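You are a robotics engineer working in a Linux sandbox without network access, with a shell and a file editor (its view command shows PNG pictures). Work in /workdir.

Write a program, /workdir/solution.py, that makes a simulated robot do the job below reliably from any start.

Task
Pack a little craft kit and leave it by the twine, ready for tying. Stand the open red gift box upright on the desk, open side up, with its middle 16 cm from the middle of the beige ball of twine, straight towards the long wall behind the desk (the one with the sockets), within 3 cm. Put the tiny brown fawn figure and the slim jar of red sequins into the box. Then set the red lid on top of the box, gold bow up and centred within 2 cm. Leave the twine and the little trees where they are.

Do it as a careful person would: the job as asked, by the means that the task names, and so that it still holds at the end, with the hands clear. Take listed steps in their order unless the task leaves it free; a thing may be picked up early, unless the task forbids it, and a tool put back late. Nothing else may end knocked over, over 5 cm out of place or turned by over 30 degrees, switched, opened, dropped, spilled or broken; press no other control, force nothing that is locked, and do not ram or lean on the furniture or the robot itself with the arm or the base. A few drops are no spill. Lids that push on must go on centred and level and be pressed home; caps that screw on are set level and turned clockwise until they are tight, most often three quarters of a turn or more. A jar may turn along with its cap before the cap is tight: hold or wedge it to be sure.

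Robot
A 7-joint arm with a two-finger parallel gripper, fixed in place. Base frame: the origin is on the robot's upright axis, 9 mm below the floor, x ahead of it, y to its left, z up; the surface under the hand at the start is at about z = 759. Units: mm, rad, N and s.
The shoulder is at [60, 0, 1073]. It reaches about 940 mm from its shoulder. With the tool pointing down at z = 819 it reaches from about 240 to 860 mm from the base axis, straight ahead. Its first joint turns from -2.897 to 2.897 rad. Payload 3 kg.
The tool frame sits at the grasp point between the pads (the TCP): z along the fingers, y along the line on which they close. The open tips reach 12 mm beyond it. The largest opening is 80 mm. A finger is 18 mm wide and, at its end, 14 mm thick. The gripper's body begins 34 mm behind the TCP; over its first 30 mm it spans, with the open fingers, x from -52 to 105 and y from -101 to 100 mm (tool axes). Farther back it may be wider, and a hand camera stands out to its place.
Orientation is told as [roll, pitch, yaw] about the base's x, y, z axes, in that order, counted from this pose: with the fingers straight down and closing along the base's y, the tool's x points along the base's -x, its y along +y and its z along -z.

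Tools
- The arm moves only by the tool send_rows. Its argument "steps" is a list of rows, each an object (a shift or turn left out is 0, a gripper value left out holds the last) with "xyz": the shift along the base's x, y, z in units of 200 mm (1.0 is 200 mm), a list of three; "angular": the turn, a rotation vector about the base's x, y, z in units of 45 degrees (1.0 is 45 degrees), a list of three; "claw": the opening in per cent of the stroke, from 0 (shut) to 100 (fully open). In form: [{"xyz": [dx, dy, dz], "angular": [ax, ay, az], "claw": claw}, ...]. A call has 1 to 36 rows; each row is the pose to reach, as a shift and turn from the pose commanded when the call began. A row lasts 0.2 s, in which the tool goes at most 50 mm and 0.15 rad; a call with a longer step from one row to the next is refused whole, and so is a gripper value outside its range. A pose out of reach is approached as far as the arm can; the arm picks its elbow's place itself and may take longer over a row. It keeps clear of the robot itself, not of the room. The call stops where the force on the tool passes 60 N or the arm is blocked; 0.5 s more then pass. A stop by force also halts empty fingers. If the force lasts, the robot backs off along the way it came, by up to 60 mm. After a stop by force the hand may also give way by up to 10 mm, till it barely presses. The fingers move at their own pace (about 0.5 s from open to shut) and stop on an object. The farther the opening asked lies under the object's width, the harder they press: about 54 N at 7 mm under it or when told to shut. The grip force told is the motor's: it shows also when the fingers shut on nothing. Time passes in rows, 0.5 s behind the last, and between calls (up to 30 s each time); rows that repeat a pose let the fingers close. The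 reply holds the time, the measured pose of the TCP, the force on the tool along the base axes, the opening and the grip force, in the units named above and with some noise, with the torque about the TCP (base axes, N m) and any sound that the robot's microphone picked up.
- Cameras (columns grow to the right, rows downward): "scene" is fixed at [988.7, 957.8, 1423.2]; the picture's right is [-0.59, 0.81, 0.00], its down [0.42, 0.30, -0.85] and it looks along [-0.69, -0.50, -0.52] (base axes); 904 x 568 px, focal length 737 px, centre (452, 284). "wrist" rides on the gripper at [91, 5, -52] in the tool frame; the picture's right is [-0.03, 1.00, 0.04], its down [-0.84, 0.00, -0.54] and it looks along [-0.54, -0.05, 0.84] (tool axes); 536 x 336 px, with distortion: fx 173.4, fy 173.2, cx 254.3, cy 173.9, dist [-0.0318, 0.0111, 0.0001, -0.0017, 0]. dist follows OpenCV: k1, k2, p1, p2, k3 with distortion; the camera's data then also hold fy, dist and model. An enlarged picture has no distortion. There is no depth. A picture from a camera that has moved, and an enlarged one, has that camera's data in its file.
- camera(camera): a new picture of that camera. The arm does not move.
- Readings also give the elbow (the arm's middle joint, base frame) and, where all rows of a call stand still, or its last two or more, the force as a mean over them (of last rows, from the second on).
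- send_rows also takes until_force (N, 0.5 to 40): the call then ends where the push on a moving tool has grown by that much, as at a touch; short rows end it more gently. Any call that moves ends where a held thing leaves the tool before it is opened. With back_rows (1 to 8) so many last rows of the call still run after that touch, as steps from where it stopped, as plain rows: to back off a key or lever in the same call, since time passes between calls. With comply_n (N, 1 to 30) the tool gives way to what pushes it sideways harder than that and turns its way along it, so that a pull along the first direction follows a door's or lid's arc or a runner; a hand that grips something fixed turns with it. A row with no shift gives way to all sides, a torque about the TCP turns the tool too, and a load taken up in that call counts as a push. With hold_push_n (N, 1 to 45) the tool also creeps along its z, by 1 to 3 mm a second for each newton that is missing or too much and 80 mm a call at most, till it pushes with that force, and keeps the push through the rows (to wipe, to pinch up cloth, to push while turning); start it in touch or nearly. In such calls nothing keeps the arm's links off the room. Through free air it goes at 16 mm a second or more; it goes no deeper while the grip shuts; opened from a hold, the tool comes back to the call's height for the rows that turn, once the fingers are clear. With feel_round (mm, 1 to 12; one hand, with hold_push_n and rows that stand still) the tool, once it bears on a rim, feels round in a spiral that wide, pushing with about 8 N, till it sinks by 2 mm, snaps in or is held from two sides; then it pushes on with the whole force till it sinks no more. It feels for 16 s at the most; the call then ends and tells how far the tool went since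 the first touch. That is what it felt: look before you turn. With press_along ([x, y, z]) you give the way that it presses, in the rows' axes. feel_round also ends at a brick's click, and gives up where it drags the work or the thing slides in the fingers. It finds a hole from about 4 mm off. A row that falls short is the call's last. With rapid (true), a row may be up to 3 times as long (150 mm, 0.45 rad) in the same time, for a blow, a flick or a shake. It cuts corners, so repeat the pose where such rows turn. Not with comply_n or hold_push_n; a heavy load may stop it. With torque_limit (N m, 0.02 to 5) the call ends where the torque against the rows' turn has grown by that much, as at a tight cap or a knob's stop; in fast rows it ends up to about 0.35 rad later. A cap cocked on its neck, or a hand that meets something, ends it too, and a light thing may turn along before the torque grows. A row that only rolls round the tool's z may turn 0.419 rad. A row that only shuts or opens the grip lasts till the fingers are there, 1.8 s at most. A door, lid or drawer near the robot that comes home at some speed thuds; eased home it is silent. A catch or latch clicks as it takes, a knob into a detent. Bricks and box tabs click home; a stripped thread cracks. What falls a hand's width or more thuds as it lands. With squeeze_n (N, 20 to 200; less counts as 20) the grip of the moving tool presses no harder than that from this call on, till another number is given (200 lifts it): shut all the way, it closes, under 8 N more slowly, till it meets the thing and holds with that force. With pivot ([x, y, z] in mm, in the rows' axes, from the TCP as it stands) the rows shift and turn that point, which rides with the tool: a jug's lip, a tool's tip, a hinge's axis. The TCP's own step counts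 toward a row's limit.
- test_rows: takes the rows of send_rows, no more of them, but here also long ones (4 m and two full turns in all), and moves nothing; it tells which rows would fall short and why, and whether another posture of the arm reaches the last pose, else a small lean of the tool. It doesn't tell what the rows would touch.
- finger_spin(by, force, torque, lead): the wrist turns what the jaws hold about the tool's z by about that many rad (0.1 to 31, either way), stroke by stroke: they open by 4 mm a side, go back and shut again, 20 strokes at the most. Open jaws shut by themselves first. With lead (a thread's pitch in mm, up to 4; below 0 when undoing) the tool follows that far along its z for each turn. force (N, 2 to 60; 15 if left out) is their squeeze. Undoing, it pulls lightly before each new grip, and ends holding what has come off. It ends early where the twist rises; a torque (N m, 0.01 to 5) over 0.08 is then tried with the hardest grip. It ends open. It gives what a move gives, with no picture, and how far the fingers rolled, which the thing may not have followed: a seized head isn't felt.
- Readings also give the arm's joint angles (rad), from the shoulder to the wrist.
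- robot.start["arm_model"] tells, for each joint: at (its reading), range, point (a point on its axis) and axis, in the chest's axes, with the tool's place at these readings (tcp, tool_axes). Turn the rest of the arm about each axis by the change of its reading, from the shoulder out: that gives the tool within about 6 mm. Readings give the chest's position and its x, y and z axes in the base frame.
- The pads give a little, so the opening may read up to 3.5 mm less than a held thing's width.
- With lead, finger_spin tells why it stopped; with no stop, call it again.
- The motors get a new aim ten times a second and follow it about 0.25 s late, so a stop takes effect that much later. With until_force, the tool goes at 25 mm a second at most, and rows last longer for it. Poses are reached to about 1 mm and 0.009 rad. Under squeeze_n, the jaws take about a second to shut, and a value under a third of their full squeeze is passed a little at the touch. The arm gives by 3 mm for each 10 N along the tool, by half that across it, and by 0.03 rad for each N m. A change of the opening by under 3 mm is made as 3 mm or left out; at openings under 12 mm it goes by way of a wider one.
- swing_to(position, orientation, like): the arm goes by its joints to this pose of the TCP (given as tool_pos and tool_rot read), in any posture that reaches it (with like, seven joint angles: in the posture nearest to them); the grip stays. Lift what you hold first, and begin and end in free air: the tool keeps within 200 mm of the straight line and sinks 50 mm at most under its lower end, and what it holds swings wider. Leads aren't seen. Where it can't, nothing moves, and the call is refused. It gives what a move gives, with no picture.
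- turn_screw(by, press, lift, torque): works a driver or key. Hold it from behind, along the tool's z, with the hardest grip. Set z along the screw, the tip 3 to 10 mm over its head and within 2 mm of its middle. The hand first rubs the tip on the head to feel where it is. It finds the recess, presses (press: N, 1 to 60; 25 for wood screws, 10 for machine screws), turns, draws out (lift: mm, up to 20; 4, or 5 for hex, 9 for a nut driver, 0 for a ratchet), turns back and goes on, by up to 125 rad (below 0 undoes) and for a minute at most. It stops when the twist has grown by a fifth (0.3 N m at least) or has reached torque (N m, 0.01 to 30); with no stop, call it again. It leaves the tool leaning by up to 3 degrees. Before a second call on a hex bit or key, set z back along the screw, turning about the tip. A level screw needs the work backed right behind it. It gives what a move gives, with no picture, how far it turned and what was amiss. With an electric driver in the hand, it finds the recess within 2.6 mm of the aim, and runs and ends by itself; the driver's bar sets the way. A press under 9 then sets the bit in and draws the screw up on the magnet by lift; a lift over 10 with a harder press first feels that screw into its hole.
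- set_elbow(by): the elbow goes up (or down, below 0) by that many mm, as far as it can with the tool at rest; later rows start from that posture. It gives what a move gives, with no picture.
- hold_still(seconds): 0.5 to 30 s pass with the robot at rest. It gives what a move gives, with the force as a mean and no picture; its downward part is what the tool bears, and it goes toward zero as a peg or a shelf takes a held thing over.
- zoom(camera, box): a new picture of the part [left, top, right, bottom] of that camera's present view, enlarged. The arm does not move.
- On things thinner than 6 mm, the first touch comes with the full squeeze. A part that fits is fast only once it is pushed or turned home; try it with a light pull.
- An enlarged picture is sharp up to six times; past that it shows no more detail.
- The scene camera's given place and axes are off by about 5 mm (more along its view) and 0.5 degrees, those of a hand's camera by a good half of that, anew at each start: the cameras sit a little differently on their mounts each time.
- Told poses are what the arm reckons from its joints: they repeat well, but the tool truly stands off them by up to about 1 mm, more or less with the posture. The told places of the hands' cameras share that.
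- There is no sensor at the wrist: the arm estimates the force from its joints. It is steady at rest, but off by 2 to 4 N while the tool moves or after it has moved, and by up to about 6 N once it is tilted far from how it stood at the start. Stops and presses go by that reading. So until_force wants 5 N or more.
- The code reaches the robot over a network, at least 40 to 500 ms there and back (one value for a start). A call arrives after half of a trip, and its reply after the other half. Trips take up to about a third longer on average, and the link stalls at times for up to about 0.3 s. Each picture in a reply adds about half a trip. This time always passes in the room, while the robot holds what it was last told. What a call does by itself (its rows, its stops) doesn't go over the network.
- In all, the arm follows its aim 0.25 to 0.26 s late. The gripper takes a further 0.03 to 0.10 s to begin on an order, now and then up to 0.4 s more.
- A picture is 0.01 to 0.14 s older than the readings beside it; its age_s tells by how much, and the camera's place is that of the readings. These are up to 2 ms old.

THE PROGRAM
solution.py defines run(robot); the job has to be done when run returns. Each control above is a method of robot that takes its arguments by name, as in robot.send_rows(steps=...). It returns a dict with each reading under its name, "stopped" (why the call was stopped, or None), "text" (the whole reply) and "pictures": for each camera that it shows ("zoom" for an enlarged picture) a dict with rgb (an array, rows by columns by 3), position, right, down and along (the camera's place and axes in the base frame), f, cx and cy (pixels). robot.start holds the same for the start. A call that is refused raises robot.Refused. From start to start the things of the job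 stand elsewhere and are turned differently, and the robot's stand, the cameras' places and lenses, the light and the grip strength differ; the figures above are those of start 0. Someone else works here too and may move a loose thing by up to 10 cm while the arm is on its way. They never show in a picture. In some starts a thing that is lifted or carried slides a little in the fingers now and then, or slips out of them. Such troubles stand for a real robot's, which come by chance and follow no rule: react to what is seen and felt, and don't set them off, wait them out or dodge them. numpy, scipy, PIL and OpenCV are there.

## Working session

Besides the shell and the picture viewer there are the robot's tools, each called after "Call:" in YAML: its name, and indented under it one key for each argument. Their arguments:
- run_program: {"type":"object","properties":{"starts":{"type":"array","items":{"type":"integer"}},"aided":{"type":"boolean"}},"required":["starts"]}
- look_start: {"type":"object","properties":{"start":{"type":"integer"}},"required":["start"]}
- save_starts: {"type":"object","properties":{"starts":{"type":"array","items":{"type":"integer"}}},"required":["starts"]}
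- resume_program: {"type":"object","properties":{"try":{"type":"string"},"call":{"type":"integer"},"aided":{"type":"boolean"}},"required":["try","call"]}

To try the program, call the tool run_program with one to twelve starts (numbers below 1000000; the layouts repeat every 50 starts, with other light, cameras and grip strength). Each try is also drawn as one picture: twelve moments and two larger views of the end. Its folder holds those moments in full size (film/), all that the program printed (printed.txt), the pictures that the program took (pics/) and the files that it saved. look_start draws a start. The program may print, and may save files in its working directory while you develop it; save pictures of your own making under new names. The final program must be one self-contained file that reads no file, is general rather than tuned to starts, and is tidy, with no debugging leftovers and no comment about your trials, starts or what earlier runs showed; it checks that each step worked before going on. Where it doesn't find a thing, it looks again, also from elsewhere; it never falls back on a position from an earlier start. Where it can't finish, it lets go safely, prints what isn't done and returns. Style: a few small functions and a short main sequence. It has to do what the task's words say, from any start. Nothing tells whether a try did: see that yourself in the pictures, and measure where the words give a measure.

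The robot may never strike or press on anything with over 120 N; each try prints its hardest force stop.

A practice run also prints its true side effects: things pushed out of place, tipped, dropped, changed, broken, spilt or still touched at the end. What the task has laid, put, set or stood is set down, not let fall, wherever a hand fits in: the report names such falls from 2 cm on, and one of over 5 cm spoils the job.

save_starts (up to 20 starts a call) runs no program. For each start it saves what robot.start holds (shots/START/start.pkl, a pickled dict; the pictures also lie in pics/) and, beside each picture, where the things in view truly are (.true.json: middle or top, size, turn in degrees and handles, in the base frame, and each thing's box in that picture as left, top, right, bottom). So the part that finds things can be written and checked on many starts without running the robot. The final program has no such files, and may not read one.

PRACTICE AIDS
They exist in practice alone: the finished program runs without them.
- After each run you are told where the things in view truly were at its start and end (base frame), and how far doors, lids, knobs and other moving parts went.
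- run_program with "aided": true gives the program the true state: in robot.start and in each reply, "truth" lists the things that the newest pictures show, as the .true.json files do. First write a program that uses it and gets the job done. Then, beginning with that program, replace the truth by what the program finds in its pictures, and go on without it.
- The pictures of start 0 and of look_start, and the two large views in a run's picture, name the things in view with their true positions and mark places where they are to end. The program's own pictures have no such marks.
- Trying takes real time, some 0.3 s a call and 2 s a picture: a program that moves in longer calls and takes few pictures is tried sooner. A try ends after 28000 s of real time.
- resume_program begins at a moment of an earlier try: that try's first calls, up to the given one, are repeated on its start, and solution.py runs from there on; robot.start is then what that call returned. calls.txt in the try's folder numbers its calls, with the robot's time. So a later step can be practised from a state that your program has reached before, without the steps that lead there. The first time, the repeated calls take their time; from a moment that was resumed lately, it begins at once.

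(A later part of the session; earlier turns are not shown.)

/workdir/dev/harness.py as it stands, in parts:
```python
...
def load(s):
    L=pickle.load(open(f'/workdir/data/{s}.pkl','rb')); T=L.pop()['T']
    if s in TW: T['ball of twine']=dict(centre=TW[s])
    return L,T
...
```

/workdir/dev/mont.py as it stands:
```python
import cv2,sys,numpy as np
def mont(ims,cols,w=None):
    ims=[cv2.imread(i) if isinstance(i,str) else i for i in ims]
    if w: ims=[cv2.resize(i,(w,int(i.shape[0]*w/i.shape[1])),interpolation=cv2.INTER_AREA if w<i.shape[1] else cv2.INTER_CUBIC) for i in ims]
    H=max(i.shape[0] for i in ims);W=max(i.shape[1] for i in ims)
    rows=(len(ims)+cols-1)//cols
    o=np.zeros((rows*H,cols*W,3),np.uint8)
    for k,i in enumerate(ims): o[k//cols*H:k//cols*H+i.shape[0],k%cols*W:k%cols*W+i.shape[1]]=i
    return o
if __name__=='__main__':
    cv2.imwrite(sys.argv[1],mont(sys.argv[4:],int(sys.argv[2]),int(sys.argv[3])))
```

```bash
cd /workdir; ls; ls dev
```

```text
data
dev
pics
runs
shots
solution.py
start0
base.py
carve.py
carve2.py
collect.py
data.py
harness.py
mont.py
p1_view.py
p2_find.py
plan0.py
show.py
t1.py
tab.py
truth.py
vis.py
```

```bash
cd /workdir/dev; cat p1_view.py; cat p2_find.py
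```

```text
"""Packs the craft kit: gift box beside the twine, jar and fawn into it, lid on top.

Lengths are in mm and angles in rad; places are in the robot's base frame.
"""
import itertools
from collections import namedtuple

import cv2
import numpy as np
from scipy import ndimage, optimize
from scipy.spatial.transform import Rotation

UP = np.array([0.0, 0.0, 1.0])
FINGERS_DOWN = np.diag([-1.0, 1.0, -1.0])
SHOULDER = np.array([60.0, 0.0, 1073.0])
QUARTER = np.pi / 2

BOX_HALF, BOX_HEIGHT, BOX_WALL = 63.5, 97.0, 2.0    # nominal sizes, where the fits begin
LID_HALF, LID_HEIGHT, LID_ROUNDING = 69.5, 29.5, 1.2

Square = namedtuple("Square", "top yaw half")


class Setback(Exception):
    """A thing was not found or a step did not work: look again and retry."""


# ---------------------------------------------------------------- geometry

def unit(v):
    return v / np.maximum(np.linalg.norm(v, axis=-1, keepdims=True), 1e-9)


def turn(rotvec):
    return Rotation.from_rotvec(rotvec).as_matrix()


def heading(yaw):
    return np.stack([np.cos(yaw), np.sin(yaw), np.zeros_like(yaw)], -1)


def yaw_of(v):
    return np.arctan2(v[..., 1], v[..., 0])


def wrap(angle, period=2 * np.pi):
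    return (angle + period / 2) % period - period / 2


def apart(a, b):
    """Level distance between places."""
    return np.linalg.norm((a - b)[..., :2], axis=-1)


def at_height(point, z):
    return np.array([point[0], point[1], z])


def grid(centre, half, step, yaw=0.0):
    """A level square of points; the first index runs along yaw, the second to its left."""
    ticks = np.arange(-half, half + step / 2, step)
    return centre + ticks[:, None, None] * heading(yaw) + ticks[:, None] * heading(yaw + QUARTER)


def peak(scores):
    return np.unravel_index(np.argmax(scores), scores.shape)


# ---------------------------------------------------------------- pictures

class View:
    """An undistorted picture with its camera and the colour measures that the finders use."""

    def __init__(self, picture):
        self.rgb = np.ascontiguousarray(picture["rgb"])
        self.f, self.centre = picture["f"], np.array([picture["cx"], picture["cy"]]) - 0.5
        self.eye = np.array(picture["position"], float)
        self.axes = np.array([picture[name] for name in ("right", "down", "along")])
        self.open = np.ones(self.rgb.shape[:2], bool)
        self.smooth = cv2.GaussianBlur(self.rgb.astype(np.float32), (0, 0), 0.8)
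        r, g, b = cv2.split(self.smooth)
        self.light = r + g + b + 30
        self.red = (r - 2 * g + b) / self.light
        self.warm = (r - b) / self.light
        self.rust = (r - g) / (r + g + 20)

    def correct(self, mount):
        """Applies the shift and turn by which the camera sits off its told place."""
        self.eye = self.eye + mount[:3] @ self.axes
        self.axes = turn(mount[3:]) @ self.axes

    def hide(self, corners):
        """Marks the pixels that a convex part of the hand covers."""
        cover = np.zeros(self.open.shape, np.uint8)
        cv2.fillConvexPoly(cover, cv2.convexHull(self.pixel(corners).astype(np.int32)), 1)
        self.open &= cv2.dilate(cover, np.ones((7, 7))) == 0

    def pixel(self, points):
        local = (points - self.eye) @ self.axes.T
        return self.centre + self.f * local[..., :2] / np.maximum(local[..., 2:], 1)

    def ray(self, pixels):
        flat = (np.asarray(pixels) - self.centre) / self.f
        return unit(flat @ self.axes[:2] + self.axes[2])

    def sample(self, image, points, outside=0.0):
        """The image's values at a 2-D array of points."""
        pixels = self.pixel(points).astype(np.float32)
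        return cv2.remap(np.asarray(image, np.float32), pixels, None, cv2.INTER_LINEAR, borderValue=outside)

    def plain(self):
        """Pixels of bare desk or wall: neither dark nor textured."""
        shade = cv2.morphologyEx(self.smooth[..., 0], cv2.MORPH_OPEN, np.ones((3, 3)))
        log = np.log(self.smooth + 20)
        rough = cv2.blur(np.abs(log - cv2.medianBlur(log, 5)).max(-1), (5, 5))
        return (shade > 0.33 * np.percentile(shade, 75)) & (rough < 0.025) & self.open


def blend(views, images, points, least=1):
    """Mean of the images at the points, over the views that see them (counted as `least` at least)."""
    total = sum(view.sample(image * view.open, points) for view, image in zip(views, images))
    return total / np.maximum(sum(view.sample(view.open, points) for view in views), least)


def matched_rays(views):
    """Features seen in two views: the views' indices and the two rays of each."""
    sift = cv2.SIFT_create(contrastThreshold=0.02)
    found = [sift.detectAndCompute(view.rgb, view.open.astype(np.uint8)) for view in views]
    pairs, rays = [], []
    for i, j in itertools.combinations(range(len(views)), 2):
        if np.linalg.norm(views[i].eye - views[j].eye) < 40 or min(len(found[k][0]) for k in (i, j)) < 2:
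            continue
        for best, second in cv2.BFMatcher().knnMatch(found[i][1], found[j][1], k=2):
            if best.distance < 0.75 * second.distance:
                pairs.append((i, j))
                rays.append([views[k].ray(np.array(found[k][0][n].pt) - 0.25)
                             for k, n in ((i, best.queryIdx), (j, best.trainIdx))])
    if len(pairs) < 50:
        raise Setback("too little to see on the desk")
    return np.array(pairs), np.array(rays)


def find_mount(views):
    """The hand camera's mounting error: the one that lets matched rays meet."""
    pairs, rays = matched_rays(views)
    eyes = np.array([view.eye for view in views])[pairs]
    axes = np.array([view.axes for view in views])[pairs]
    local = np.einsum("nkij,nkj->nki", axes, rays)
    usual = np.array([3, 3, 5, 0.005, 0.005, 0.005])

    def misses(mount):
        start = eyes + mount[:3] @ axes
        way = np.einsum("nki,nkij->nkj", local @ turn(mount[3:]), axes)
        return np.sum(unit(np.cross(way[:, 0], way[:, 1])) * (start[:, 0] - start[:, 1]), 1)

    sound = np.abs(misses(np.zeros(6))) < 20
    fit = optimize.least_squares(lambda x: np.r_[misses(x * usual)[sound], x], np.zeros(6),
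                                 loss="cauchy", f_scale=1.5)
    return fit.x * usual


def fit_outline(views, images, outline, guess, spread):
    """Tunes an outline's parameters until the images fall off most steeply across it.

    outline(parameters, eye) gives its points and their outward normals, side by side.
    Returns the parameters and the mean drop across each side.
    """
    def drops(parameters, offsets):
        steps = np.r_[-offsets, offsets][:, None, None, None]
        total, count = 0, 1e-6
        for view, image in zip(views, images):
            points, normals = outline(parameters, view.eye)
            probes = (points + steps * normals).reshape(len(steps), -1, 3)
            inner, outer = view.sample(image, probes, np.nan).reshape(2, len(offsets), *points.shape[:2])
            drop = (inner - outer).mean(0)
            total, count = total + np.nansum(drop, 1), count + np.isfinite(drop).sum(1)
        return total / count

    images = [np.where(ndimage.binary_erosion(view.open), image, np.nan).astype(np.float32)
              for view, image in zip(views, images)]
    best = np.array(guess, float)
    for scale in (1, 0.4, 0.15):
        offsets = scale * np.array([2.0, 5.0, 10.0])
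        simplex = best + np.vstack([np.zeros(len(best)), scale * np.diag(spread)])
        best = optimize.minimize(lambda p: -drops(p, offsets).mean(), best, method="Nelder-Mead",
                                 options=dict(initial_simplex=simplex, xatol=0.03, maxfev=400)).x
    return best, drops(best, np.array([1.0, 2.0]))


# ---------------------------------------------------------------- finding things

class Desk:
    """The desk top. Its frame starts at the near corner by the wall: along the wall, off it, up."""

    def __init__(self, views, middle):
        tan = [view.warm * view.light for view in views]
        tan = [np.clip(image / np.percentile(image, 85), 0, 1) for image in tan]
        guesses = (self.edges_at(views, tan, middle, yaw_of(middle - SHOULDER) + off)
                   for off in np.arange(-0.8, 0.8, 0.025))
        guess = max(guesses)[1:]
        (yaw, self.z, near, right, left), drops = fit_outline(views, tan, self.outline, guess, [0.02, 8, 8, 8, 8])
        if drops.min() < 0.03 or left - right < 500:
            raise Setback("the desk's edges were not found")
        along, leftward = heading(yaw), heading(yaw + QUARTER)
        beyond = [grid((near + 200) * along + side * leftward + self.z * UP, 60, 10) for side in (left + 90, right - 90)]
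        brown = [blend(views, [view.rust for view in views], points).mean() for points in beyond]
        self.to_wall, side = (leftward, left) if brown[0] < brown[1] else (-leftward, right)
        self.yaw, self.depth = yaw, left - right
        self.corner = near * along + side * leftward + self.z * UP
        self.axes = np.array([along, -self.to_wall, UP])
        self.dbg = drops, brown

    @staticmethod
    def edges_at(views, tan, middle, yaw):
        """Strength and places of the strongest near, right and left edge for one yaw."""
        points = grid(middle, 750, 6, yaw)
        plan = np.ma.masked_invalid([view.sample(np.where(view.open, image, np.nan), points, np.nan)
                                     for view, image in zip(views, tan)]).mean(0)
        ahead, across = (plan[2:] - plan[:-2]).sum(1), (plan[:, 2:] - plan[:, :-2]).sum(0)
        near = points[ahead.argmax() + 1, 0] @ heading(yaw)
        right, left = points[0, [across.argmax() + 1, across.argmin() + 1]] @ heading(yaw + QUARTER)
        return ahead.max() + across.max() - across.min(), yaw, middle[2], near, right, left

    @staticmethod
    def outline(parameters, eye):
        yaw, z, near, right, left = parameters
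        along, leftward = heading(yaw), heading(yaw + QUARTER)
        share = np.linspace(0.03, 0.97, 50)[:, None]
        sides = [near * along + (right + share * (left - right)) * leftward]
        sides += [(near + 450 * share) * along + side * leftward for side in (right, left)]
        return np.array(sides) + z * UP, np.array([-along, -leftward, leftward])[:, None]

    def place(self, along, off_wall, height=0.0):
        return self.corner + np.array([along, off_wall, height]) @ self.axes

    def local(self, points):
        return (points - self.corner) @ self.axes.T

    def holds(self, points):
        local = self.local(points)
        return (local[..., 0] > 0) & (local[..., 1] > 0) & (local[..., 1] < self.depth)


def spot_square(views, images, desk, height, half, band):
    """The square at this height over the desk across whose four sides the images fall off most."""
    step, best = 3, (-np.inf, None)
    side, reach = int(2 * half / step) - 4, round(half / step)
    points = grid(desk.place(300, desk.depth / 2, height), 500, step)
    plan = blend(views, images, points)
    for yaw in np.arange(0, QUARTER, 0.05):
        turned = grid(points.mean((0, 1)), 500, step, yaw)
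        image = ndimage.map_coordinates(plan, np.moveaxis((turned - points[0, 0])[..., :2] / step, -1, 0), order=1)
        drops = []
        for axis, sign in itertools.product((0, 1), (1, -1)):
            strip = ndimage.uniform_filter(image, np.roll([band, side], axis))
            inner, outer = (np.roll(strip, sign * (reach + k * (band // 2 + 1)), axis) for k in (-1, 1))
            drops.append(inner - outer)
        score = (np.min(drops, 0) + np.mean(drops, 0) / 2) * desk.holds(turned)
        if score.max() > best[0]:
            best = score.max(), Square(turned[peak(score)], yaw, half)
    return best[1]


def square_outline(parameters, eye):
    x, y, z, yaw, half = parameters
    normals = heading(yaw + QUARTER * np.arange(4))[:, None]
    share = np.linspace(-0.85, 0.85, 30)[:, None]
    return [x, y, z] + half * (normals + share * np.cross(UP, normals)), normals


def lid_outline(parameters, eye):
    """The lid's silhouette: the lower edge of the sides that face the eye, else the upper one."""
    points, normals = square_outline(parameters, eye)
    facing = np.sum((eye - points) * normals, -1, keepdims=True) > 0
    return points - np.where(facing, LID_HEIGHT * UP, LID_ROUNDING * (UP + normals / 2)), normals


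def fit_square(views, images, outline, guess, least, name):
    (x, y, z, yaw, half), drops = fit_outline(views, images, outline, [*guess.top, guess.yaw, guess.half],
                                              [6, 6, 4, 0.06, 2])
    fit_square.dbg = drops
    if drops.min() < least or abs(half - guess.half) > 6 or abs(z - guess.top[2]) > 12:
        raise Setback(f"the {name} was not found")
    return Square(np.array([x, y, z]), yaw, half)


def spot_box(views, desk):
    return spot_square(views, [-view.warm for view in views], desk, BOX_HEIGHT, BOX_HALF, 3)


def fit_box(views, guess):
    """The inner edge of the box's rim, where the pale lining ends."""
    return fit_square(views, [-view.rust.clip(0, 0.3) for view in views], square_outline, guess, 0.04, "open box")


def spot_lid(views, desk):
    return spot_square(views, [view.red.clip(0, 0.25) for view in views], desk, LID_HEIGHT / 2, LID_HALF + 3, 5)


def fit_lid(views, guess):
    return fit_square(views, [view.red.clip(0, 0.45) for view in views], lid_outline, guess, 0.04, "lid")


def spot_twine(views, desk, centre, half, step):
    """The top of the ball of twine: a small dark hole in a light beige ring. Also gives its contrast."""
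    best = (-np.inf, None)
    ring = np.round(13 / step * heading(np.arange(8) * np.pi / 4)[:, :2]).astype(int)
    for height in np.arange(60, 84, 1.5 * step):
        points = grid(at_height(centre, desk.z + height), half, step)
        light = ndimage.gaussian_filter(blend(views, [np.log(view.light) for view in views], points), 2.5 / step)
        beige = blend(views, [(view.warm > 0.06) & (np.abs(view.red) < 0.1) & (view.rust > 0) for view in views], points, 2)
        around = np.min([np.roll(light, shift, (0, 1)) for shift in ring], 0)
        score = (around - light) * (ndimage.uniform_filter(beige, int(44 / step)) > 0.75) * desk.holds(points)
        if score.max() > best[0]:
            best = score.max(), points[peak(score)]
    return best[1], best[0]
```

```bash
cd /workdir/dev; cat base.py harness.py t1.py collect.py
```

```text
import numpy as np, cv2, pickle
from scipy.spatial.transform import Rotation as Rot
DOWN=np.diag([-1.,1,-1])
def rz(a): return Rot.from_euler('z',a).as_matrix()
def ry(a): return Rot.from_euler('y',a).as_matrix()
def rx(a): return Rot.from_euler('x',a).as_matrix()
class Arm:
    def __init__(s,robot): s.robot=robot; s.note(robot.start); s.log=[]
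    def note(s,r):
        s.r=r; s.p=np.array(r['tool_pos']); s.R=Rot.from_euler('xyz',r['tool_rot']).as_matrix()@DOWN; return r
    def rows(s,p,R=None,step=40,turn=.13,claw=None):
        R=s.R if R is None else R
        d=np.array(p,float)-s.p; w=Rot.from_matrix(R@s.R.T).as_rotvec()
        n=int(max(1,np.ceil(np.linalg.norm(d)/step),np.ceil(np.linalg.norm(w)/turn)))
        rows=[dict(xyz=(d*k/n/200).tolist(),angular=(w*k/n/(np.pi/4)).tolist()) for k in range(1,n+1)]
        if claw is not None:
            for r in rows: r['claw']=claw
        return rows
    def go(s,p,R=None,step=40,turn=.13,claw=None,**kw):
        R=s.R if R is None else R
        for _ in range(3):
            rows=s.rows(p,R,step,turn,claw)
            r=s.note(s.robot.send_rows(steps=rows[:36],**kw))
            if len(rows)<=36 or r['stopped']: break
        if np.linalg.norm(s.p-p)>4 and not kw: print('go',np.round(p,1),'->',r['tool_pos'],r['tool_rot'],r['stopped'],'F',r['wrist_force'],r['wrist_torque'],'w',r['gripper_width'],r['grasp_force'],'t',r['time'])
        return r
    def grip(s,claw,n=3,**kw):
        r=s.note(s.robot.send_rows(steps=[dict(claw=claw)]*n,**kw)); print('grip',r['gripper_width'],r['grasp_force'],r['wrist_force'],r['wrist_torque']); return r
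    def zoom(s,cam,box,tag=''):
        r=s.robot.zoom(camera=cam,box=[int(b) for b in box]); s.log.append(dict(tag=tag,cam=cam,pic=r['pictures']['zoom'],p=s.p,R=s.R,truth=r.get('truth'))); return r
    def cam(s,cam,tag=''):
        r=s.robot.camera(camera=cam); s.log.append(dict(tag=tag,cam=cam,pic=r['pictures'][cam],p=s.p,R=s.R,truth=r.get('truth'))); return r
    def save(s): pickle.dump(s.log,open('log.pkl','wb'))
def proj(pic,P):
    d=np.asarray(P,float)-pic['position']; z=d@pic['along']
    return np.stack([pic['cx']+pic['f']*(d@pic['right'])/z,pic['cy']+pic.get('fy',pic['f'])*(d@pic['down'])/z],-1)
def wrap(a,m=2*np.pi): return (a+m/2)%m-m/2
def azim(p): return np.arctan2(p[1],p[0]-60)
def orient(yaw,lean=0,to=0): return Rot.from_rotvec(lean*np.array([np.sin(to),-np.cos(to),0])).as_matrix()@rz(yaw)@DOWN
def split(p,R):
    z=R[:,2]; ax=np.cross([0,0,-1],z); n=np.linalg.norm(ax); v=ax/max(n,1e-9)*np.arctan2(n,-z[2])
    F=Rot.from_rotvec(-v).as_matrix()@R@DOWN; mid=azim(p)+np.pi/4
    return np.r_[p,v,mid+wrap(np.arctan2(F[1,0],F[0,0])-mid)]
def _rows(s,p,R=None,step=40,turn=.13,claw=None):
    R=s.R if R is None else R
    a,b=split(s.p,s.R),split(np.array(p,float),R); d=b-a
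    n=int(max(1,np.ceil(np.linalg.norm(d[:3])/step),np.ceil((np.linalg.norm(d[3:6])+abs(d[6]))/turn)))
    rows=[]
    for k in range(1,n+1):
        q=a+d*k/n; M=Rot.from_rotvec(q[3:6]).as_matrix()@rz(q[6])@DOWN
        rows.append(dict(xyz=((q[:3]-s.p)/200).tolist(),angular=(Rot.from_matrix(M@s.R.T).as_rotvec()/(np.pi/4)).tolist()))
        if claw is not None: rows[-1]['claw']=claw
    return rows
Arm.rows=_rows
def look(a,P,half,tag):
    c=dict(a.w0)
    for k in('right','down','along'): c[k]=a.R@a.R0.T@c[k]
    c['position']=a.p+a.R@a.R0.T@(c['position']-a.p0)
    u=np.clip(proj(c,P),[10,10],[526,326]); h=half*c['f']/((np.array(P)-c['position'])@c['along'])
    return a.zoom('wrist',[max(0,u[0]-1.6*h),max(0,u[1]-h),min(536,u[0]+1.6*h),min(336,u[1]+h)],tag)
def swing(a,p,R):
    p=np.array(p,float); az=azim(p)
    r=a.note(a.robot.swing_to(position=p.tolist(),orientation=Rot.from_matrix(R@DOWN).as_euler('xyz').tolist(),like=[az,0,0,1.6,0,1.0,az-split(p,R)[6]]))
    print('swing',np.round(p),np.round(a.p-p,1),r['stopped'],'t',r['time']); return r
import sys,pickle,glob,time,warnings
sys.path.insert(0,'/workdir/dev')
from mont import mont
for f in sorted(glob.glob('/workdir/dev/p[0-9]_*.py')): exec(compile(open(f).read(),f,'exec'))
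np.set_printoptions(suppress=True,linewidth=200,precision=2)
TW={2:[759,83,774],6:[568,439,784]}
MOUNT=pickle.load(open('/workdir/data/mount.pkl','rb'))
def load(s):
    L=pickle.load(open(f'/workdir/data/{s}.pkl','rb')); T=L.pop()['T']
    if s in TW: T['ball of twine']=dict(centre=TW[s])
    return L,T
def mkview(l,m):
    v=View(l['pic']); v.correct(m); v.tag=l['tag']
    for lo,hi in(([-11,37,-40],[11,58,14]),([-11,-58,-40],[11,-37,14]),([-13,45,-40],[13,70,-15]),([-13,-70,-40],[13,-45,-15]),([-22,-110,-60],[22,110,-31])):
        v.hide(np.array(list(itertools.product(*zip(lo,hi))))@l['R'].T+l['p'])
    return v
def views(s,L,*tags,m=None): return [mkview(l,MOUNT[s] if m is None else m) for l in L if l['tag'] in tags]
from harness import *
for s in map(int,sys.argv[1:]):
    L,T=load(s);t0=time.time();V=views(s,L,'survey',m=np.zeros(6));m=find_mount(V);V=views(s,L,'survey',m=m)
    C=lambda n:np.array(T[n]['centre']);dk=T['craft desk']
    try:
        d=Desk(V,at_height(SHOULDER+550*heading(yaw_of(C('gift box')-SHOULDER)),755)); pickle.dump(d.__dict__,open(f'../data/desk{s}.pkl','wb'))
        o=f"{s} yaw {np.degrees(d.yaw)-dk['yaw']:.1f} z {d.z-dk['top'][2]:.1f} D {d.depth:.0f} {d.dbg[0].min():.2f} {d.dbg[1][1]-d.dbg[1][0]:.3f}"
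        for n,tag,sp,ft,h in(('gift box','box',spot_box,fit_box,97),('box lid','lid',spot_lid,fit_lid,29.5)):
            g=sp(V,d); g=g._replace(top=at_height(g.top,d.z+h),half=min(g.half,69.5)); o+=f" | {tag} {apart(g.top,C(n)):.0f}"
            b=ft(views(s,L,tag,m=m),g); o+=f" {np.round(b.top-at_height(C(n),dk['top'][2]+h),1)} {wrap(np.degrees(b.yaw)-T[n]['yaw'],90):.1f} h{b.half:.1f} {fit_square.dbg.min():.2f}"
        p,c=spot_twine(V,d,d.place(300,d.depth/2),480,2.5); o+=f" | tw {c:.2f}"
        if 'ball of twine' in T: o+=f" {apart(p,C('ball of twine')):.0f}"
        W=views(s,L,'twine',m=m)
        if W: p,c=spot_twine(W,d,p,50,1); o+=f" {c:.2f} {apart(p,C('ball of twine')):.1f}"
    except Setback as e: o+=f' {e} {fit_square.dbg}'
    print(o,f'{time.time()-t0:.0f}s',flush=True)
import numpy as np, cv2, pickle
from scipy.spatial.transform import Rotation as Rot
DOWN=np.diag([-1.,1,-1])
def rz(a): return Rot.from_euler('z',a).as_matrix()
def ry(a): return Rot.from_euler('y',a).as_matrix()
def rx(a): return Rot.from_euler('x',a).as_matrix()
class Arm:
    def __init__(s,robot): s.robot=robot; s.note(robot.start); s.log=[]
    def note(s,r):
        s.r=r; s.p=np.array(r['tool_pos']); s.R=Rot.from_euler('xyz',r['tool_rot']).as_matrix()@DOWN; return r
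    def rows(s,p,R=None,step=40,turn=.13,claw=None):
        R=s.R if R is None else R
        d=np.array(p,float)-s.p; w=Rot.from_matrix(R@s.R.T).as_rotvec()
        n=int(max(1,np.ceil(np.linalg.norm(d)/step),np.ceil(np.linalg.norm(w)/turn)))
        rows=[dict(xyz=(d*k/n/200).tolist(),angular=(w*k/n/(np.pi/4)).tolist()) for k in range(1,n+1)]
        if claw is not None:
            for r in rows: r['claw']=claw
        return rows
    def go(s,p,R=None,step=40,turn=.13,claw=None,**kw):
        R=s.R if R is None else R
        while True:
            rows=s.rows(p,R,step,turn,claw)
            r=s.note(s.robot.send_rows(steps=rows[:36],**kw))
            if len(rows)<=36 or r['stopped']: break
        if r['stopped'] or np.linalg.norm(s.p-p)>4: print('go',np.round(p,1),'->',r['tool_pos'],r['tool_rot'],r['stopped'],'F',r['wrist_force'],r['wrist_torque'],'w',r['gripper_width'],r['grasp_force'],'t',r['time'])
        return r
    def grip(s,claw,n=3,**kw):
        r=s.note(s.robot.send_rows(steps=[dict(claw=claw)]*n,**kw)); print('grip',r['gripper_width'],r['grasp_force'],r['wrist_force'],r['wrist_torque']); return r
    def zoom(s,cam,box,tag=''):
        r=s.robot.zoom(camera=cam,box=[int(b) for b in box]); s.log.append(dict(tag=tag,cam=cam,pic=r['pictures']['zoom'],p=s.p,R=s.R,truth=r.get('truth'))); return r
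    def cam(s,cam,tag=''):
        r=s.robot.camera(camera=cam); s.log.append(dict(tag=tag,cam=cam,pic=r['pictures'][cam],p=s.p,R=s.R,truth=r.get('truth'))); return r
    def save(s): pickle.dump(s.log,open('log.pkl','wb'))
def proj(pic,P):
    d=np.asarray(P,float)-pic['position']; z=d@pic['along']
    return np.stack([pic['cx']+pic['f']*(d@pic['right'])/z,pic['cy']+pic.get('fy',pic['f'])*(d@pic['down'])/z],-1)
def wrap(a,m=2*np.pi): return (a+m/2)%m-m/2
def azim(p): return np.arctan2(p[1],p[0]-60)
def orient(yaw,lean=0,to=0): return Rot.from_rotvec(lean*np.array([np.sin(to),-np.cos(to),0])).as_matrix()@rz(yaw)@DOWN
def split(p,R):
    z=R[:,2]; ax=np.cross([0,0,-1],z); n=np.linalg.norm(ax); v=ax/max(n,1e-9)*np.arctan2(n,-z[2])
    F=Rot.from_rotvec(-v).as_matrix()@R@DOWN; mid=azim(p)+np.pi/4
    return np.r_[p,v,mid+wrap(np.arctan2(F[1,0],F[0,0])-mid)]
def _rows(s,p,R=None,step=40,turn=.13,claw=None):
    R=s.R if R is None else R
    a,b=split(s.p,s.R),split(np.array(p,float),R); d=b-a
    n=int(max(1,np.ceil(np.linalg.norm(d[:3])/step),np.ceil((np.linalg.norm(d[3:6])+abs(d[6]))/turn)))
    rows=[]
    for k in range(1,n+1):
        q=a+d*k/n; M=Rot.from_rotvec(q[3:6]).as_matrix()@rz(q[6])@DOWN
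        rows.append(dict(xyz=((q[:3]-s.p)/200).tolist(),angular=(Rot.from_matrix(M@s.R.T).as_rotvec()/(np.pi/4)).tolist()))
        if claw is not None: rows[-1]['claw']=claw
    return rows
Arm.rows=_rows
def look(a,P,half,tag):
    c=dict(a.w0)
    for k in('right','down','along'): c[k]=a.R@a.R0.T@c[k]
    c['position']=a.p+a.R@a.R0.T@(c['position']-a.p0)
    u=np.clip(proj(c,P),[10,10],[526,326]); h=half*c['f']/((np.array(P)-c['position'])@c['along'])
    return a.zoom('wrist',[max(0,u[0]-1.6*h),max(0,u[1]-h),min(536,u[0]+1.6*h),min(336,u[1]+h)],tag)
def run(robot):
    a=Arm(robot); a.w0=robot.start['pictures']['wrist'];a.R0=a.R;a.p0=a.p
    eye=a.R0.T@(a.w0['position']-a.p0)
    T={}
    def up(r): T.update({t['name']:t for t in r['truth']})
    up(robot.start); C=lambda n:np.array(T[n]['centre'])
    full=lambda tag: up(a.zoom('wrist',[0,0,536,336],tag))
    az=azim(C('gift box'))
    for d,y in((-.4,0),(.1,0),(.55,0),(.3,1.5),(.3,2.9)):
        a.go([60+(400 if y==0 else 520)*np.cos(az+d),(400 if y==0 else 520)*np.sin(az+d),1220 if y==0 else 1100],orient(az+d+y,.4*(y>2),az+d)); full('survey')
    dy=np.radians(T['craft desk']['yaw']); z0=T['craft desk']['top'][2]
    D=lambda x,y,z: rz(dy)@[x,y,z]+T['craft desk']['top']
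    for k,(x,y,z) in enumerate([(-480,60,260),(-590,260,250),(-690,290,260),(-790,290,260),(-790,100,260),(-640,100,260)]):
        e=D(x,y,z); R=orient(azim(e)+2.9,.55,azim(e))
        a.go(e-R@eye,R); full('corner'); up(look(a,e-[0,0,z],125,'tile'))
        if k in(1,2,3,5) and 'fawn figurine' in T: up(look(a,C('fawn figurine'),40,'fawn'))
        if k in(0,1,2): up(look(a,C('sequin jar'),60,'jar'))
    for n,tag,h in(('gift box','box',110),('ball of twine','twine',70),('box lid','lid',115)):
        if n not in T: print('no',n); continue
        c=C(n); az=azim(c)
        for s in(1,-1):
            a.go(np.r_[c[:2],z0+250]+rz(az)@[-10,s*60,0],orient(az)); up(look(a,C(n),h,tag))
    a.log.append(dict(tag='T',T=T)); a.save()
```

```bash
cd /workdir/dev; cat carve2.py plan0.py mont.py; ls ../runs; cat ../solution.py | tail -60
```

```text
from carve import *
def hmap(s,tags=('corner','tile'),step=2.5):
    L,T=load(s);dk=T['craft desk'];V=views(s,L,*tags)
    x,y=np.meshgrid(np.arange(-960,-330,step),np.arange(390,-60,-step));R=rz(np.radians(dk['yaw']))
    H=np.zeros(x.shape)
    Fm=[free(v).astype(np.float32) for v in V]
    for z in np.arange(step,160,step):
        P=np.stack([x,y,0*x+z],-1)@R.T+dk['top']
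        occ=sum(v.sample(P,f) for v,f in zip(V,Fm))<.5
        H[occ&((z<=30)|(H>z-1.5*step))]=z
    return H
if __name__=='__main__':
    out=[]
    for s in (0,3,5,6,8,10,12,13,14):
        im=cv2.applyColorMap((hmap(s)*2).clip(0,255).astype(np.uint8),cv2.COLORMAP_TURBO)
        out.append(cv2.resize(im,None,fx=2,fy=2,interpolation=0))
    cv2.imwrite('/tmp/a.png',mont(out,3))
from carve2 import *
DOWN=np.diag([-1.,1,-1]);S=np.array([60,0,1073.])
def shell(lo,hi,step):
    ax=[np.linspace(a,b,max(2,int(np.ceil((b-a)/step))+1)) for a,b in zip(lo,hi)]
    P=np.stack(np.meshgrid(*ax),-1).reshape(-1,3)
    return P[((P==lo)|(P==hi)).any(1)]
def hand(w):
    h=w/2
    F=np.vstack([shell([-9,h,-8],[9,h+14,12],9),shell([-10,h+6,-34],[10,h+26,-18],10)])
    B=np.vstack([F,F*[1,-1,1],shell([-19,-102,-64],[19,102,-34],10),shell([-26,-104,-110],[26,104,-74],14),shell([-52,-17,-82],[-29,17,-44],12),shell([-40,-90,-148],[40,-40,-110],20)])
    B=np.c_[B,np.zeros(len(B))]
    sp=[[94,0,-64,22]]+[[x,0,-95+(x-28)*.4,7] for x in range(30,85,10)]+[[0,0,z,45] for z in(-135,-160,-190,-220)]+[[44*np.cos(a),44*np.sin(a),-110,0] for a in np.arange(0,6.28,.3)]
    return np.vstack([B,sp])
def orients():
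    o=[]
    for lean in np.radians(np.arange(0,56,5)):
        for to in np.linspace(0,2*np.pi,max(1,int(2*np.pi*np.sin(lean)/.12)),endpoint=False):
            Tm=turn(lean*np.array([np.sin(to),-np.cos(to),0]))
            for yaw in np.radians(np.arange(0,360,10)): o.append(Tm@rz(yaw)@DOWN)
    return np.array(o)
O=orients()
class World:
    def __init__(w,s):
        L,T=load(s);w.T=T;dk=T['craft desk'];w.R=rz(np.radians(dk['yaw']));w.o=np.array(dk['top'])
        H=hmap(s,('corner','tile','survey') if s==2 else ('corner','tile'));H[:,:44]=0
        x,y=np.meshgrid(np.arange(-960,-330,2.5),np.arange(390,-60,-2.5))
        H[(y<195)|((x>-585)&(y<232))]=np.minimum(H,24)[(y<195)|((x>-585)&(y<232))]
        for n,r in(('fawn figurine',17),('sequin jar',20)):
            c=w.loc(T[n]['centre']);H[np.hypot(x-c[0],y-c[1])<r]=0
        edge=np.argmax(H[:30,60:200].astype(bool).sum(1)); H[:max(edge,8)]=400
        occ=np.arange(0,260,2.5)[None,None]<H[...,None]
        w.D=ndimage.distance_transform_edt(~occ).astype(np.float32)*2.5
    def loc(w,P): return (np.asarray(P)-w.o)@w.R
    def dist(w,P):
        q=w.loc(P); i=np.round(np.stack([(390-q[...,1]),q[...,0]+960,q[...,2]],-1)/2.5).astype(int).clip(0,np.array(w.D.shape)-1)
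        return w.D[i[...,0],i[...,1],i[...,2]]
    def clear(w,p,R,B):
        P=p[:,None]+B[:,:3]@R.transpose(0,2,1)
        c=np.minimum(w.dist(P)-B[:,3],P[...,2]-w.o[2]-B[:,3]+np.where(B[:,2]>-20,30,0)).min(1)
        W,ax,_=wrist(p,R)
        for k in(-5,40,80): c=np.minimum(c,w.dist(W+k*ax)-52)
        return c
def wrist(p,R):
    z=R[...,2];F=p-207*z;d=S-F;u=unit(d-z*np.sum(d*z,-1,keepdims=True));W=F+88*u
    return W,np.cross(z,u),718.5-np.linalg.norm(W-S,axis=-1)
if __name__=='__main__':
  for s in range(20):
    w=World(s);o=[]
    for n,zg,ow in(('fawn figurine',15,26),('sequin jar',66,46)):
        t=w.T[n];c=np.array([*t['centre'][:2],w.o[2]+zg]);B=hand(ow);best=None
        a=np.radians(t['yaw']);al=np.abs(O[:,:,1]@[np.cos(a),np.sin(a),0])*(n[0]=='f')
        for off in ([0,0,0],[6,0,-8],[-6,0,-8]):
            p=c+O@off; ok=(wrist(p,O)[2]>0)&(np.abs(O[:,2,1])<(.45 if n[0]=='f' else .06))
            if not ok.any(): continue
            cl=w.clear(p[ok],O[ok],B);lean=np.degrees(np.arccos(-O[ok,2,2]))
            sc=np.minimum(cl,14)-lean*.08-6*al[ok]**2-8*np.abs(O[ok,2,1])-3*(off[0]!=0);k=sc.argmax()
            if best is None or sc[k]>best[0]: best=(sc[k],f"clear {cl[k]:.0f} max {cl.max():.0f} lean {lean[k]:.0f} along {al[ok][k]:.2f} roll {O[ok][k,2,1]:.2f} camz {O[ok][k,2,0]:.2f} off {off[0]}")
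        o.append(f"r={np.hypot(*(c-S)[:2]):.0f} "+(best[1] if best else 'unreachable'))
    print(s,' | '.join(o),flush=True)
import cv2,sys,numpy as np
def mont(ims,cols,w=None):
    ims=[cv2.imread(i) if isinstance(i,str) else i for i in ims]
    if w: ims=[cv2.resize(i,(w,int(i.shape[0]*w/i.shape[1])),interpolation=cv2.INTER_AREA if w<i.shape[1] else cv2.INTER_CUBIC) for i in ims]
    H=max(i.shape[0] for i in ims);W=max(i.shape[1] for i in ims)
    rows=(len(ims)+cols-1)//cols
    o=np.zeros((rows*H,cols*W,3),np.uint8)
    for k,i in enumerate(ims): o[k//cols*H:k//cols*H+i.shape[0],k%cols*W:k%cols*W+i.shape[1]]=i
    return o
if __name__=='__main__':
    cv2.imwrite(sys.argv[1],mont(sys.argv[4:],int(sys.argv[2]),int(sys.argv[3])))
002_start1
003_start0
004_start0
005_start0
006_start1
006_start3
007_start0
007_start10
007_start2
007_start4
007_start5
007_start6
007_start7
007_start8
007_start9
008_start11
008_start12
008_start13
008_start14
008_start15
008_start16
008_start17
008_start18
008_start19
009_start2
010_start2
011_start6
        return rows
    def go(s,p,R=None,step=40,turn=.13,claw=None,**kw):
        R=s.R if R is None else R
        for _ in range(3):
            rows=s.rows(p,R,step,turn,claw)
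            r=s.note(s.robot.send_rows(steps=rows[:36],**kw))
            if len(rows)<=36 or r['stopped']: break
        if np.linalg.norm(s.p-p)>4 and not kw: print('go',np.round(p,1),'->',r['tool_pos'],r['tool_rot'],r['stopped'],'F',r['wrist_force'],r['wrist_torque'],'w',r['gripper_width'],r['grasp_force'],'t',r['time'])
        return r
    def grip(s,claw,n=3,**kw):
        r=s.note(s.robot.send_rows(steps=[dict(claw=claw)]*n,**kw)); print('grip',r['gripper_width'],r['grasp_force'],r['wrist_force'],r['wrist_torque']); return r
    def zoom(s,cam,box,tag=''):
        r=s.robot.zoom(camera=cam,box=[int(b) for b in box]); s.log.append(dict(tag=tag,cam=cam,pic=r['pictures']['zoom'],p=s.p,R=s.R,truth=r.get('truth'))); return r
    def cam(s,cam,tag=''):
        r=s.robot.camera(camera=cam); s.log.append(dict(tag=tag,cam=cam,pic=r['pictures'][cam],p=s.p,R=s.R,truth=r.get('truth'))); return r
    def save(s): pickle.dump(s.log,open('log.pkl','wb'))
def proj(pic,P):
    d=np.asarray(P,float)-pic['position']; z=d@pic['along']
    return np.stack([pic['cx']+pic['f']*(d@pic['right'])/z,pic['cy']+pic.get('fy',pic['f'])*(d@pic['down'])/z],-1)
def wrap(a,m=2*np.pi): return (a+m/2)%m-m/2
def azim(p): return np.arctan2(p[1],p[0]-60)
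def orient(yaw,lean=0,to=0): return Rot.from_rotvec(lean*np.array([np.sin(to),-np.cos(to),0])).as_matrix()@rz(yaw)@DOWN
def split(p,R):
    z=R[:,2]; ax=np.cross([0,0,-1],z); n=np.linalg.norm(ax); v=ax/max(n,1e-9)*np.arctan2(n,-z[2])
    F=Rot.from_rotvec(-v).as_matrix()@R@DOWN; mid=azim(p)+np.pi/4
    return np.r_[p,v,mid+wrap(np.arctan2(F[1,0],F[0,0])-mid)]
def _rows(s,p,R=None,step=40,turn=.13,claw=None):
    R=s.R if R is None else R
    a,b=split(s.p,s.R),split(np.array(p,float),R); d=b-a
    n=int(max(1,np.ceil(np.linalg.norm(d[:3])/step),np.ceil((np.linalg.norm(d[3:6])+abs(d[6]))/turn)))
    rows=[]
    for k in range(1,n+1):
        q=a+d*k/n; M=Rot.from_rotvec(q[3:6]).as_matrix()@rz(q[6])@DOWN
        rows.append(dict(xyz=((q[:3]-s.p)/200).tolist(),angular=(Rot.from_matrix(M@s.R.T).as_rotvec()/(np.pi/4)).tolist()))
        if claw is not None: rows[-1]['claw']=claw
    return rows
Arm.rows=_rows
def look(a,P,half,tag):
    c=dict(a.w0)
    for k in('right','down','along'): c[k]=a.R@a.R0.T@c[k]
    c['position']=a.p+a.R@a.R0.T@(c['position']-a.p0)
    u=np.clip(proj(c,P),[10,10],[526,326]); h=half*c['f']/((np.array(P)-c['position'])@c['along'])
    return a.zoom('wrist',[max(0,u[0]-1.6*h),max(0,u[1]-h),min(536,u[0]+1.6*h),min(336,u[1]+h)],tag)
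def swing(a,p,R):
    p=np.array(p,float); az=azim(p)
    r=a.note(a.robot.swing_to(position=p.tolist(),orientation=Rot.from_matrix(R@DOWN).as_euler('xyz').tolist(),like=[az,0,0,1.6,0,1.0,az-split(p,R)[6]]))
    return r
def run(robot):
    a=Arm(robot); T={t['name']:t for t in robot.start['truth']}; sc=robot.start['pictures']['scene']
    dy=np.radians(T['craft desk']['yaw']); z0=T['craft desk']['top'][2]
    D=lambda x,y,z: rz(dy)@[x,y,z]+T['craft desk']['top']
    p=D(-600,-200,220); v=sc['position']-p; az=np.arctan2(v[1],v[0]); el=np.arcsin(v[2]/np.linalg.norm(v))
    for y in(np.pi/2,np.pi):
        swing(a,p,orient(az+y,el-.05,az)); u=proj(sc,a.p-50*a.R[:,2]); a.zoom('scene',[u[0]-120,u[1]-75,u[0]+120,u[1]+75],'hand')
    b=np.array(T['gift box']['centre']); b[2]=z0; by=dy+wrap(np.radians(T['gift box']['yaw'])-dy,np.pi/2)
    for x in(-53,-48,-35,100,94,80,62,50,24,20):
        R=orient(by+np.pi*(x<0)); p=b+rz(by)@[64+abs(x),0,0]
        swing(a,p+[0,0,130],R); a.go(p+[0,0,70]); r=a.go(p+[0,0,13],step=3,until_force=6)
        print('probe x',x,'tool z of contact',round(a.p[2]-z0-97,1),bool(r['stopped'])); a.go(p+[0,0,130])
    a.save()
```

View /workdir/start0/pics/000_scene.png

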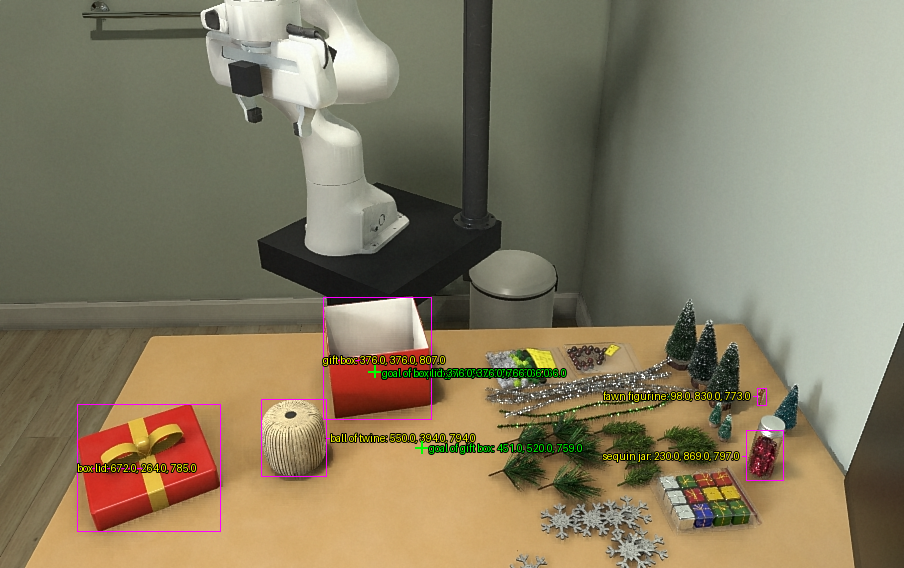

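```bash
cd /workdir/dev; cat > /tmp/v.py <<'E'
from harness import *
ims=[]
for s in (5,13):
    L,T=load(s)
    ims+=[l['pic']['rgb'][...,::-1] for l in L if l['tag']=='survey']
    ims+=[l['pic']['rgb'][...,::-1] for l in L if l['tag']=='corner'][2:3]
cv2.imwrite('/tmp/a.png',mont(ims,3))
L,T=load(0)
for k,v in T.items(): print(k,{a:b for a,b in v.items() if a not in('name','box')})
E
PYTHONPATH=. python3 /tmp/v.py | cut -c1-170
```

```text
Traceback (most recent call last):
  File "/tmp/v.py", line 1, in <module>
    from harness import *
  File "/workdir/dev/harness.py", line 3, in <module>
    from mont import mont
  File "/workdir/dev/mont.py", line 1, in <module>
    import cv2,sys,numpy as np
ModuleNotFoundError: No module named 'cv2'
```

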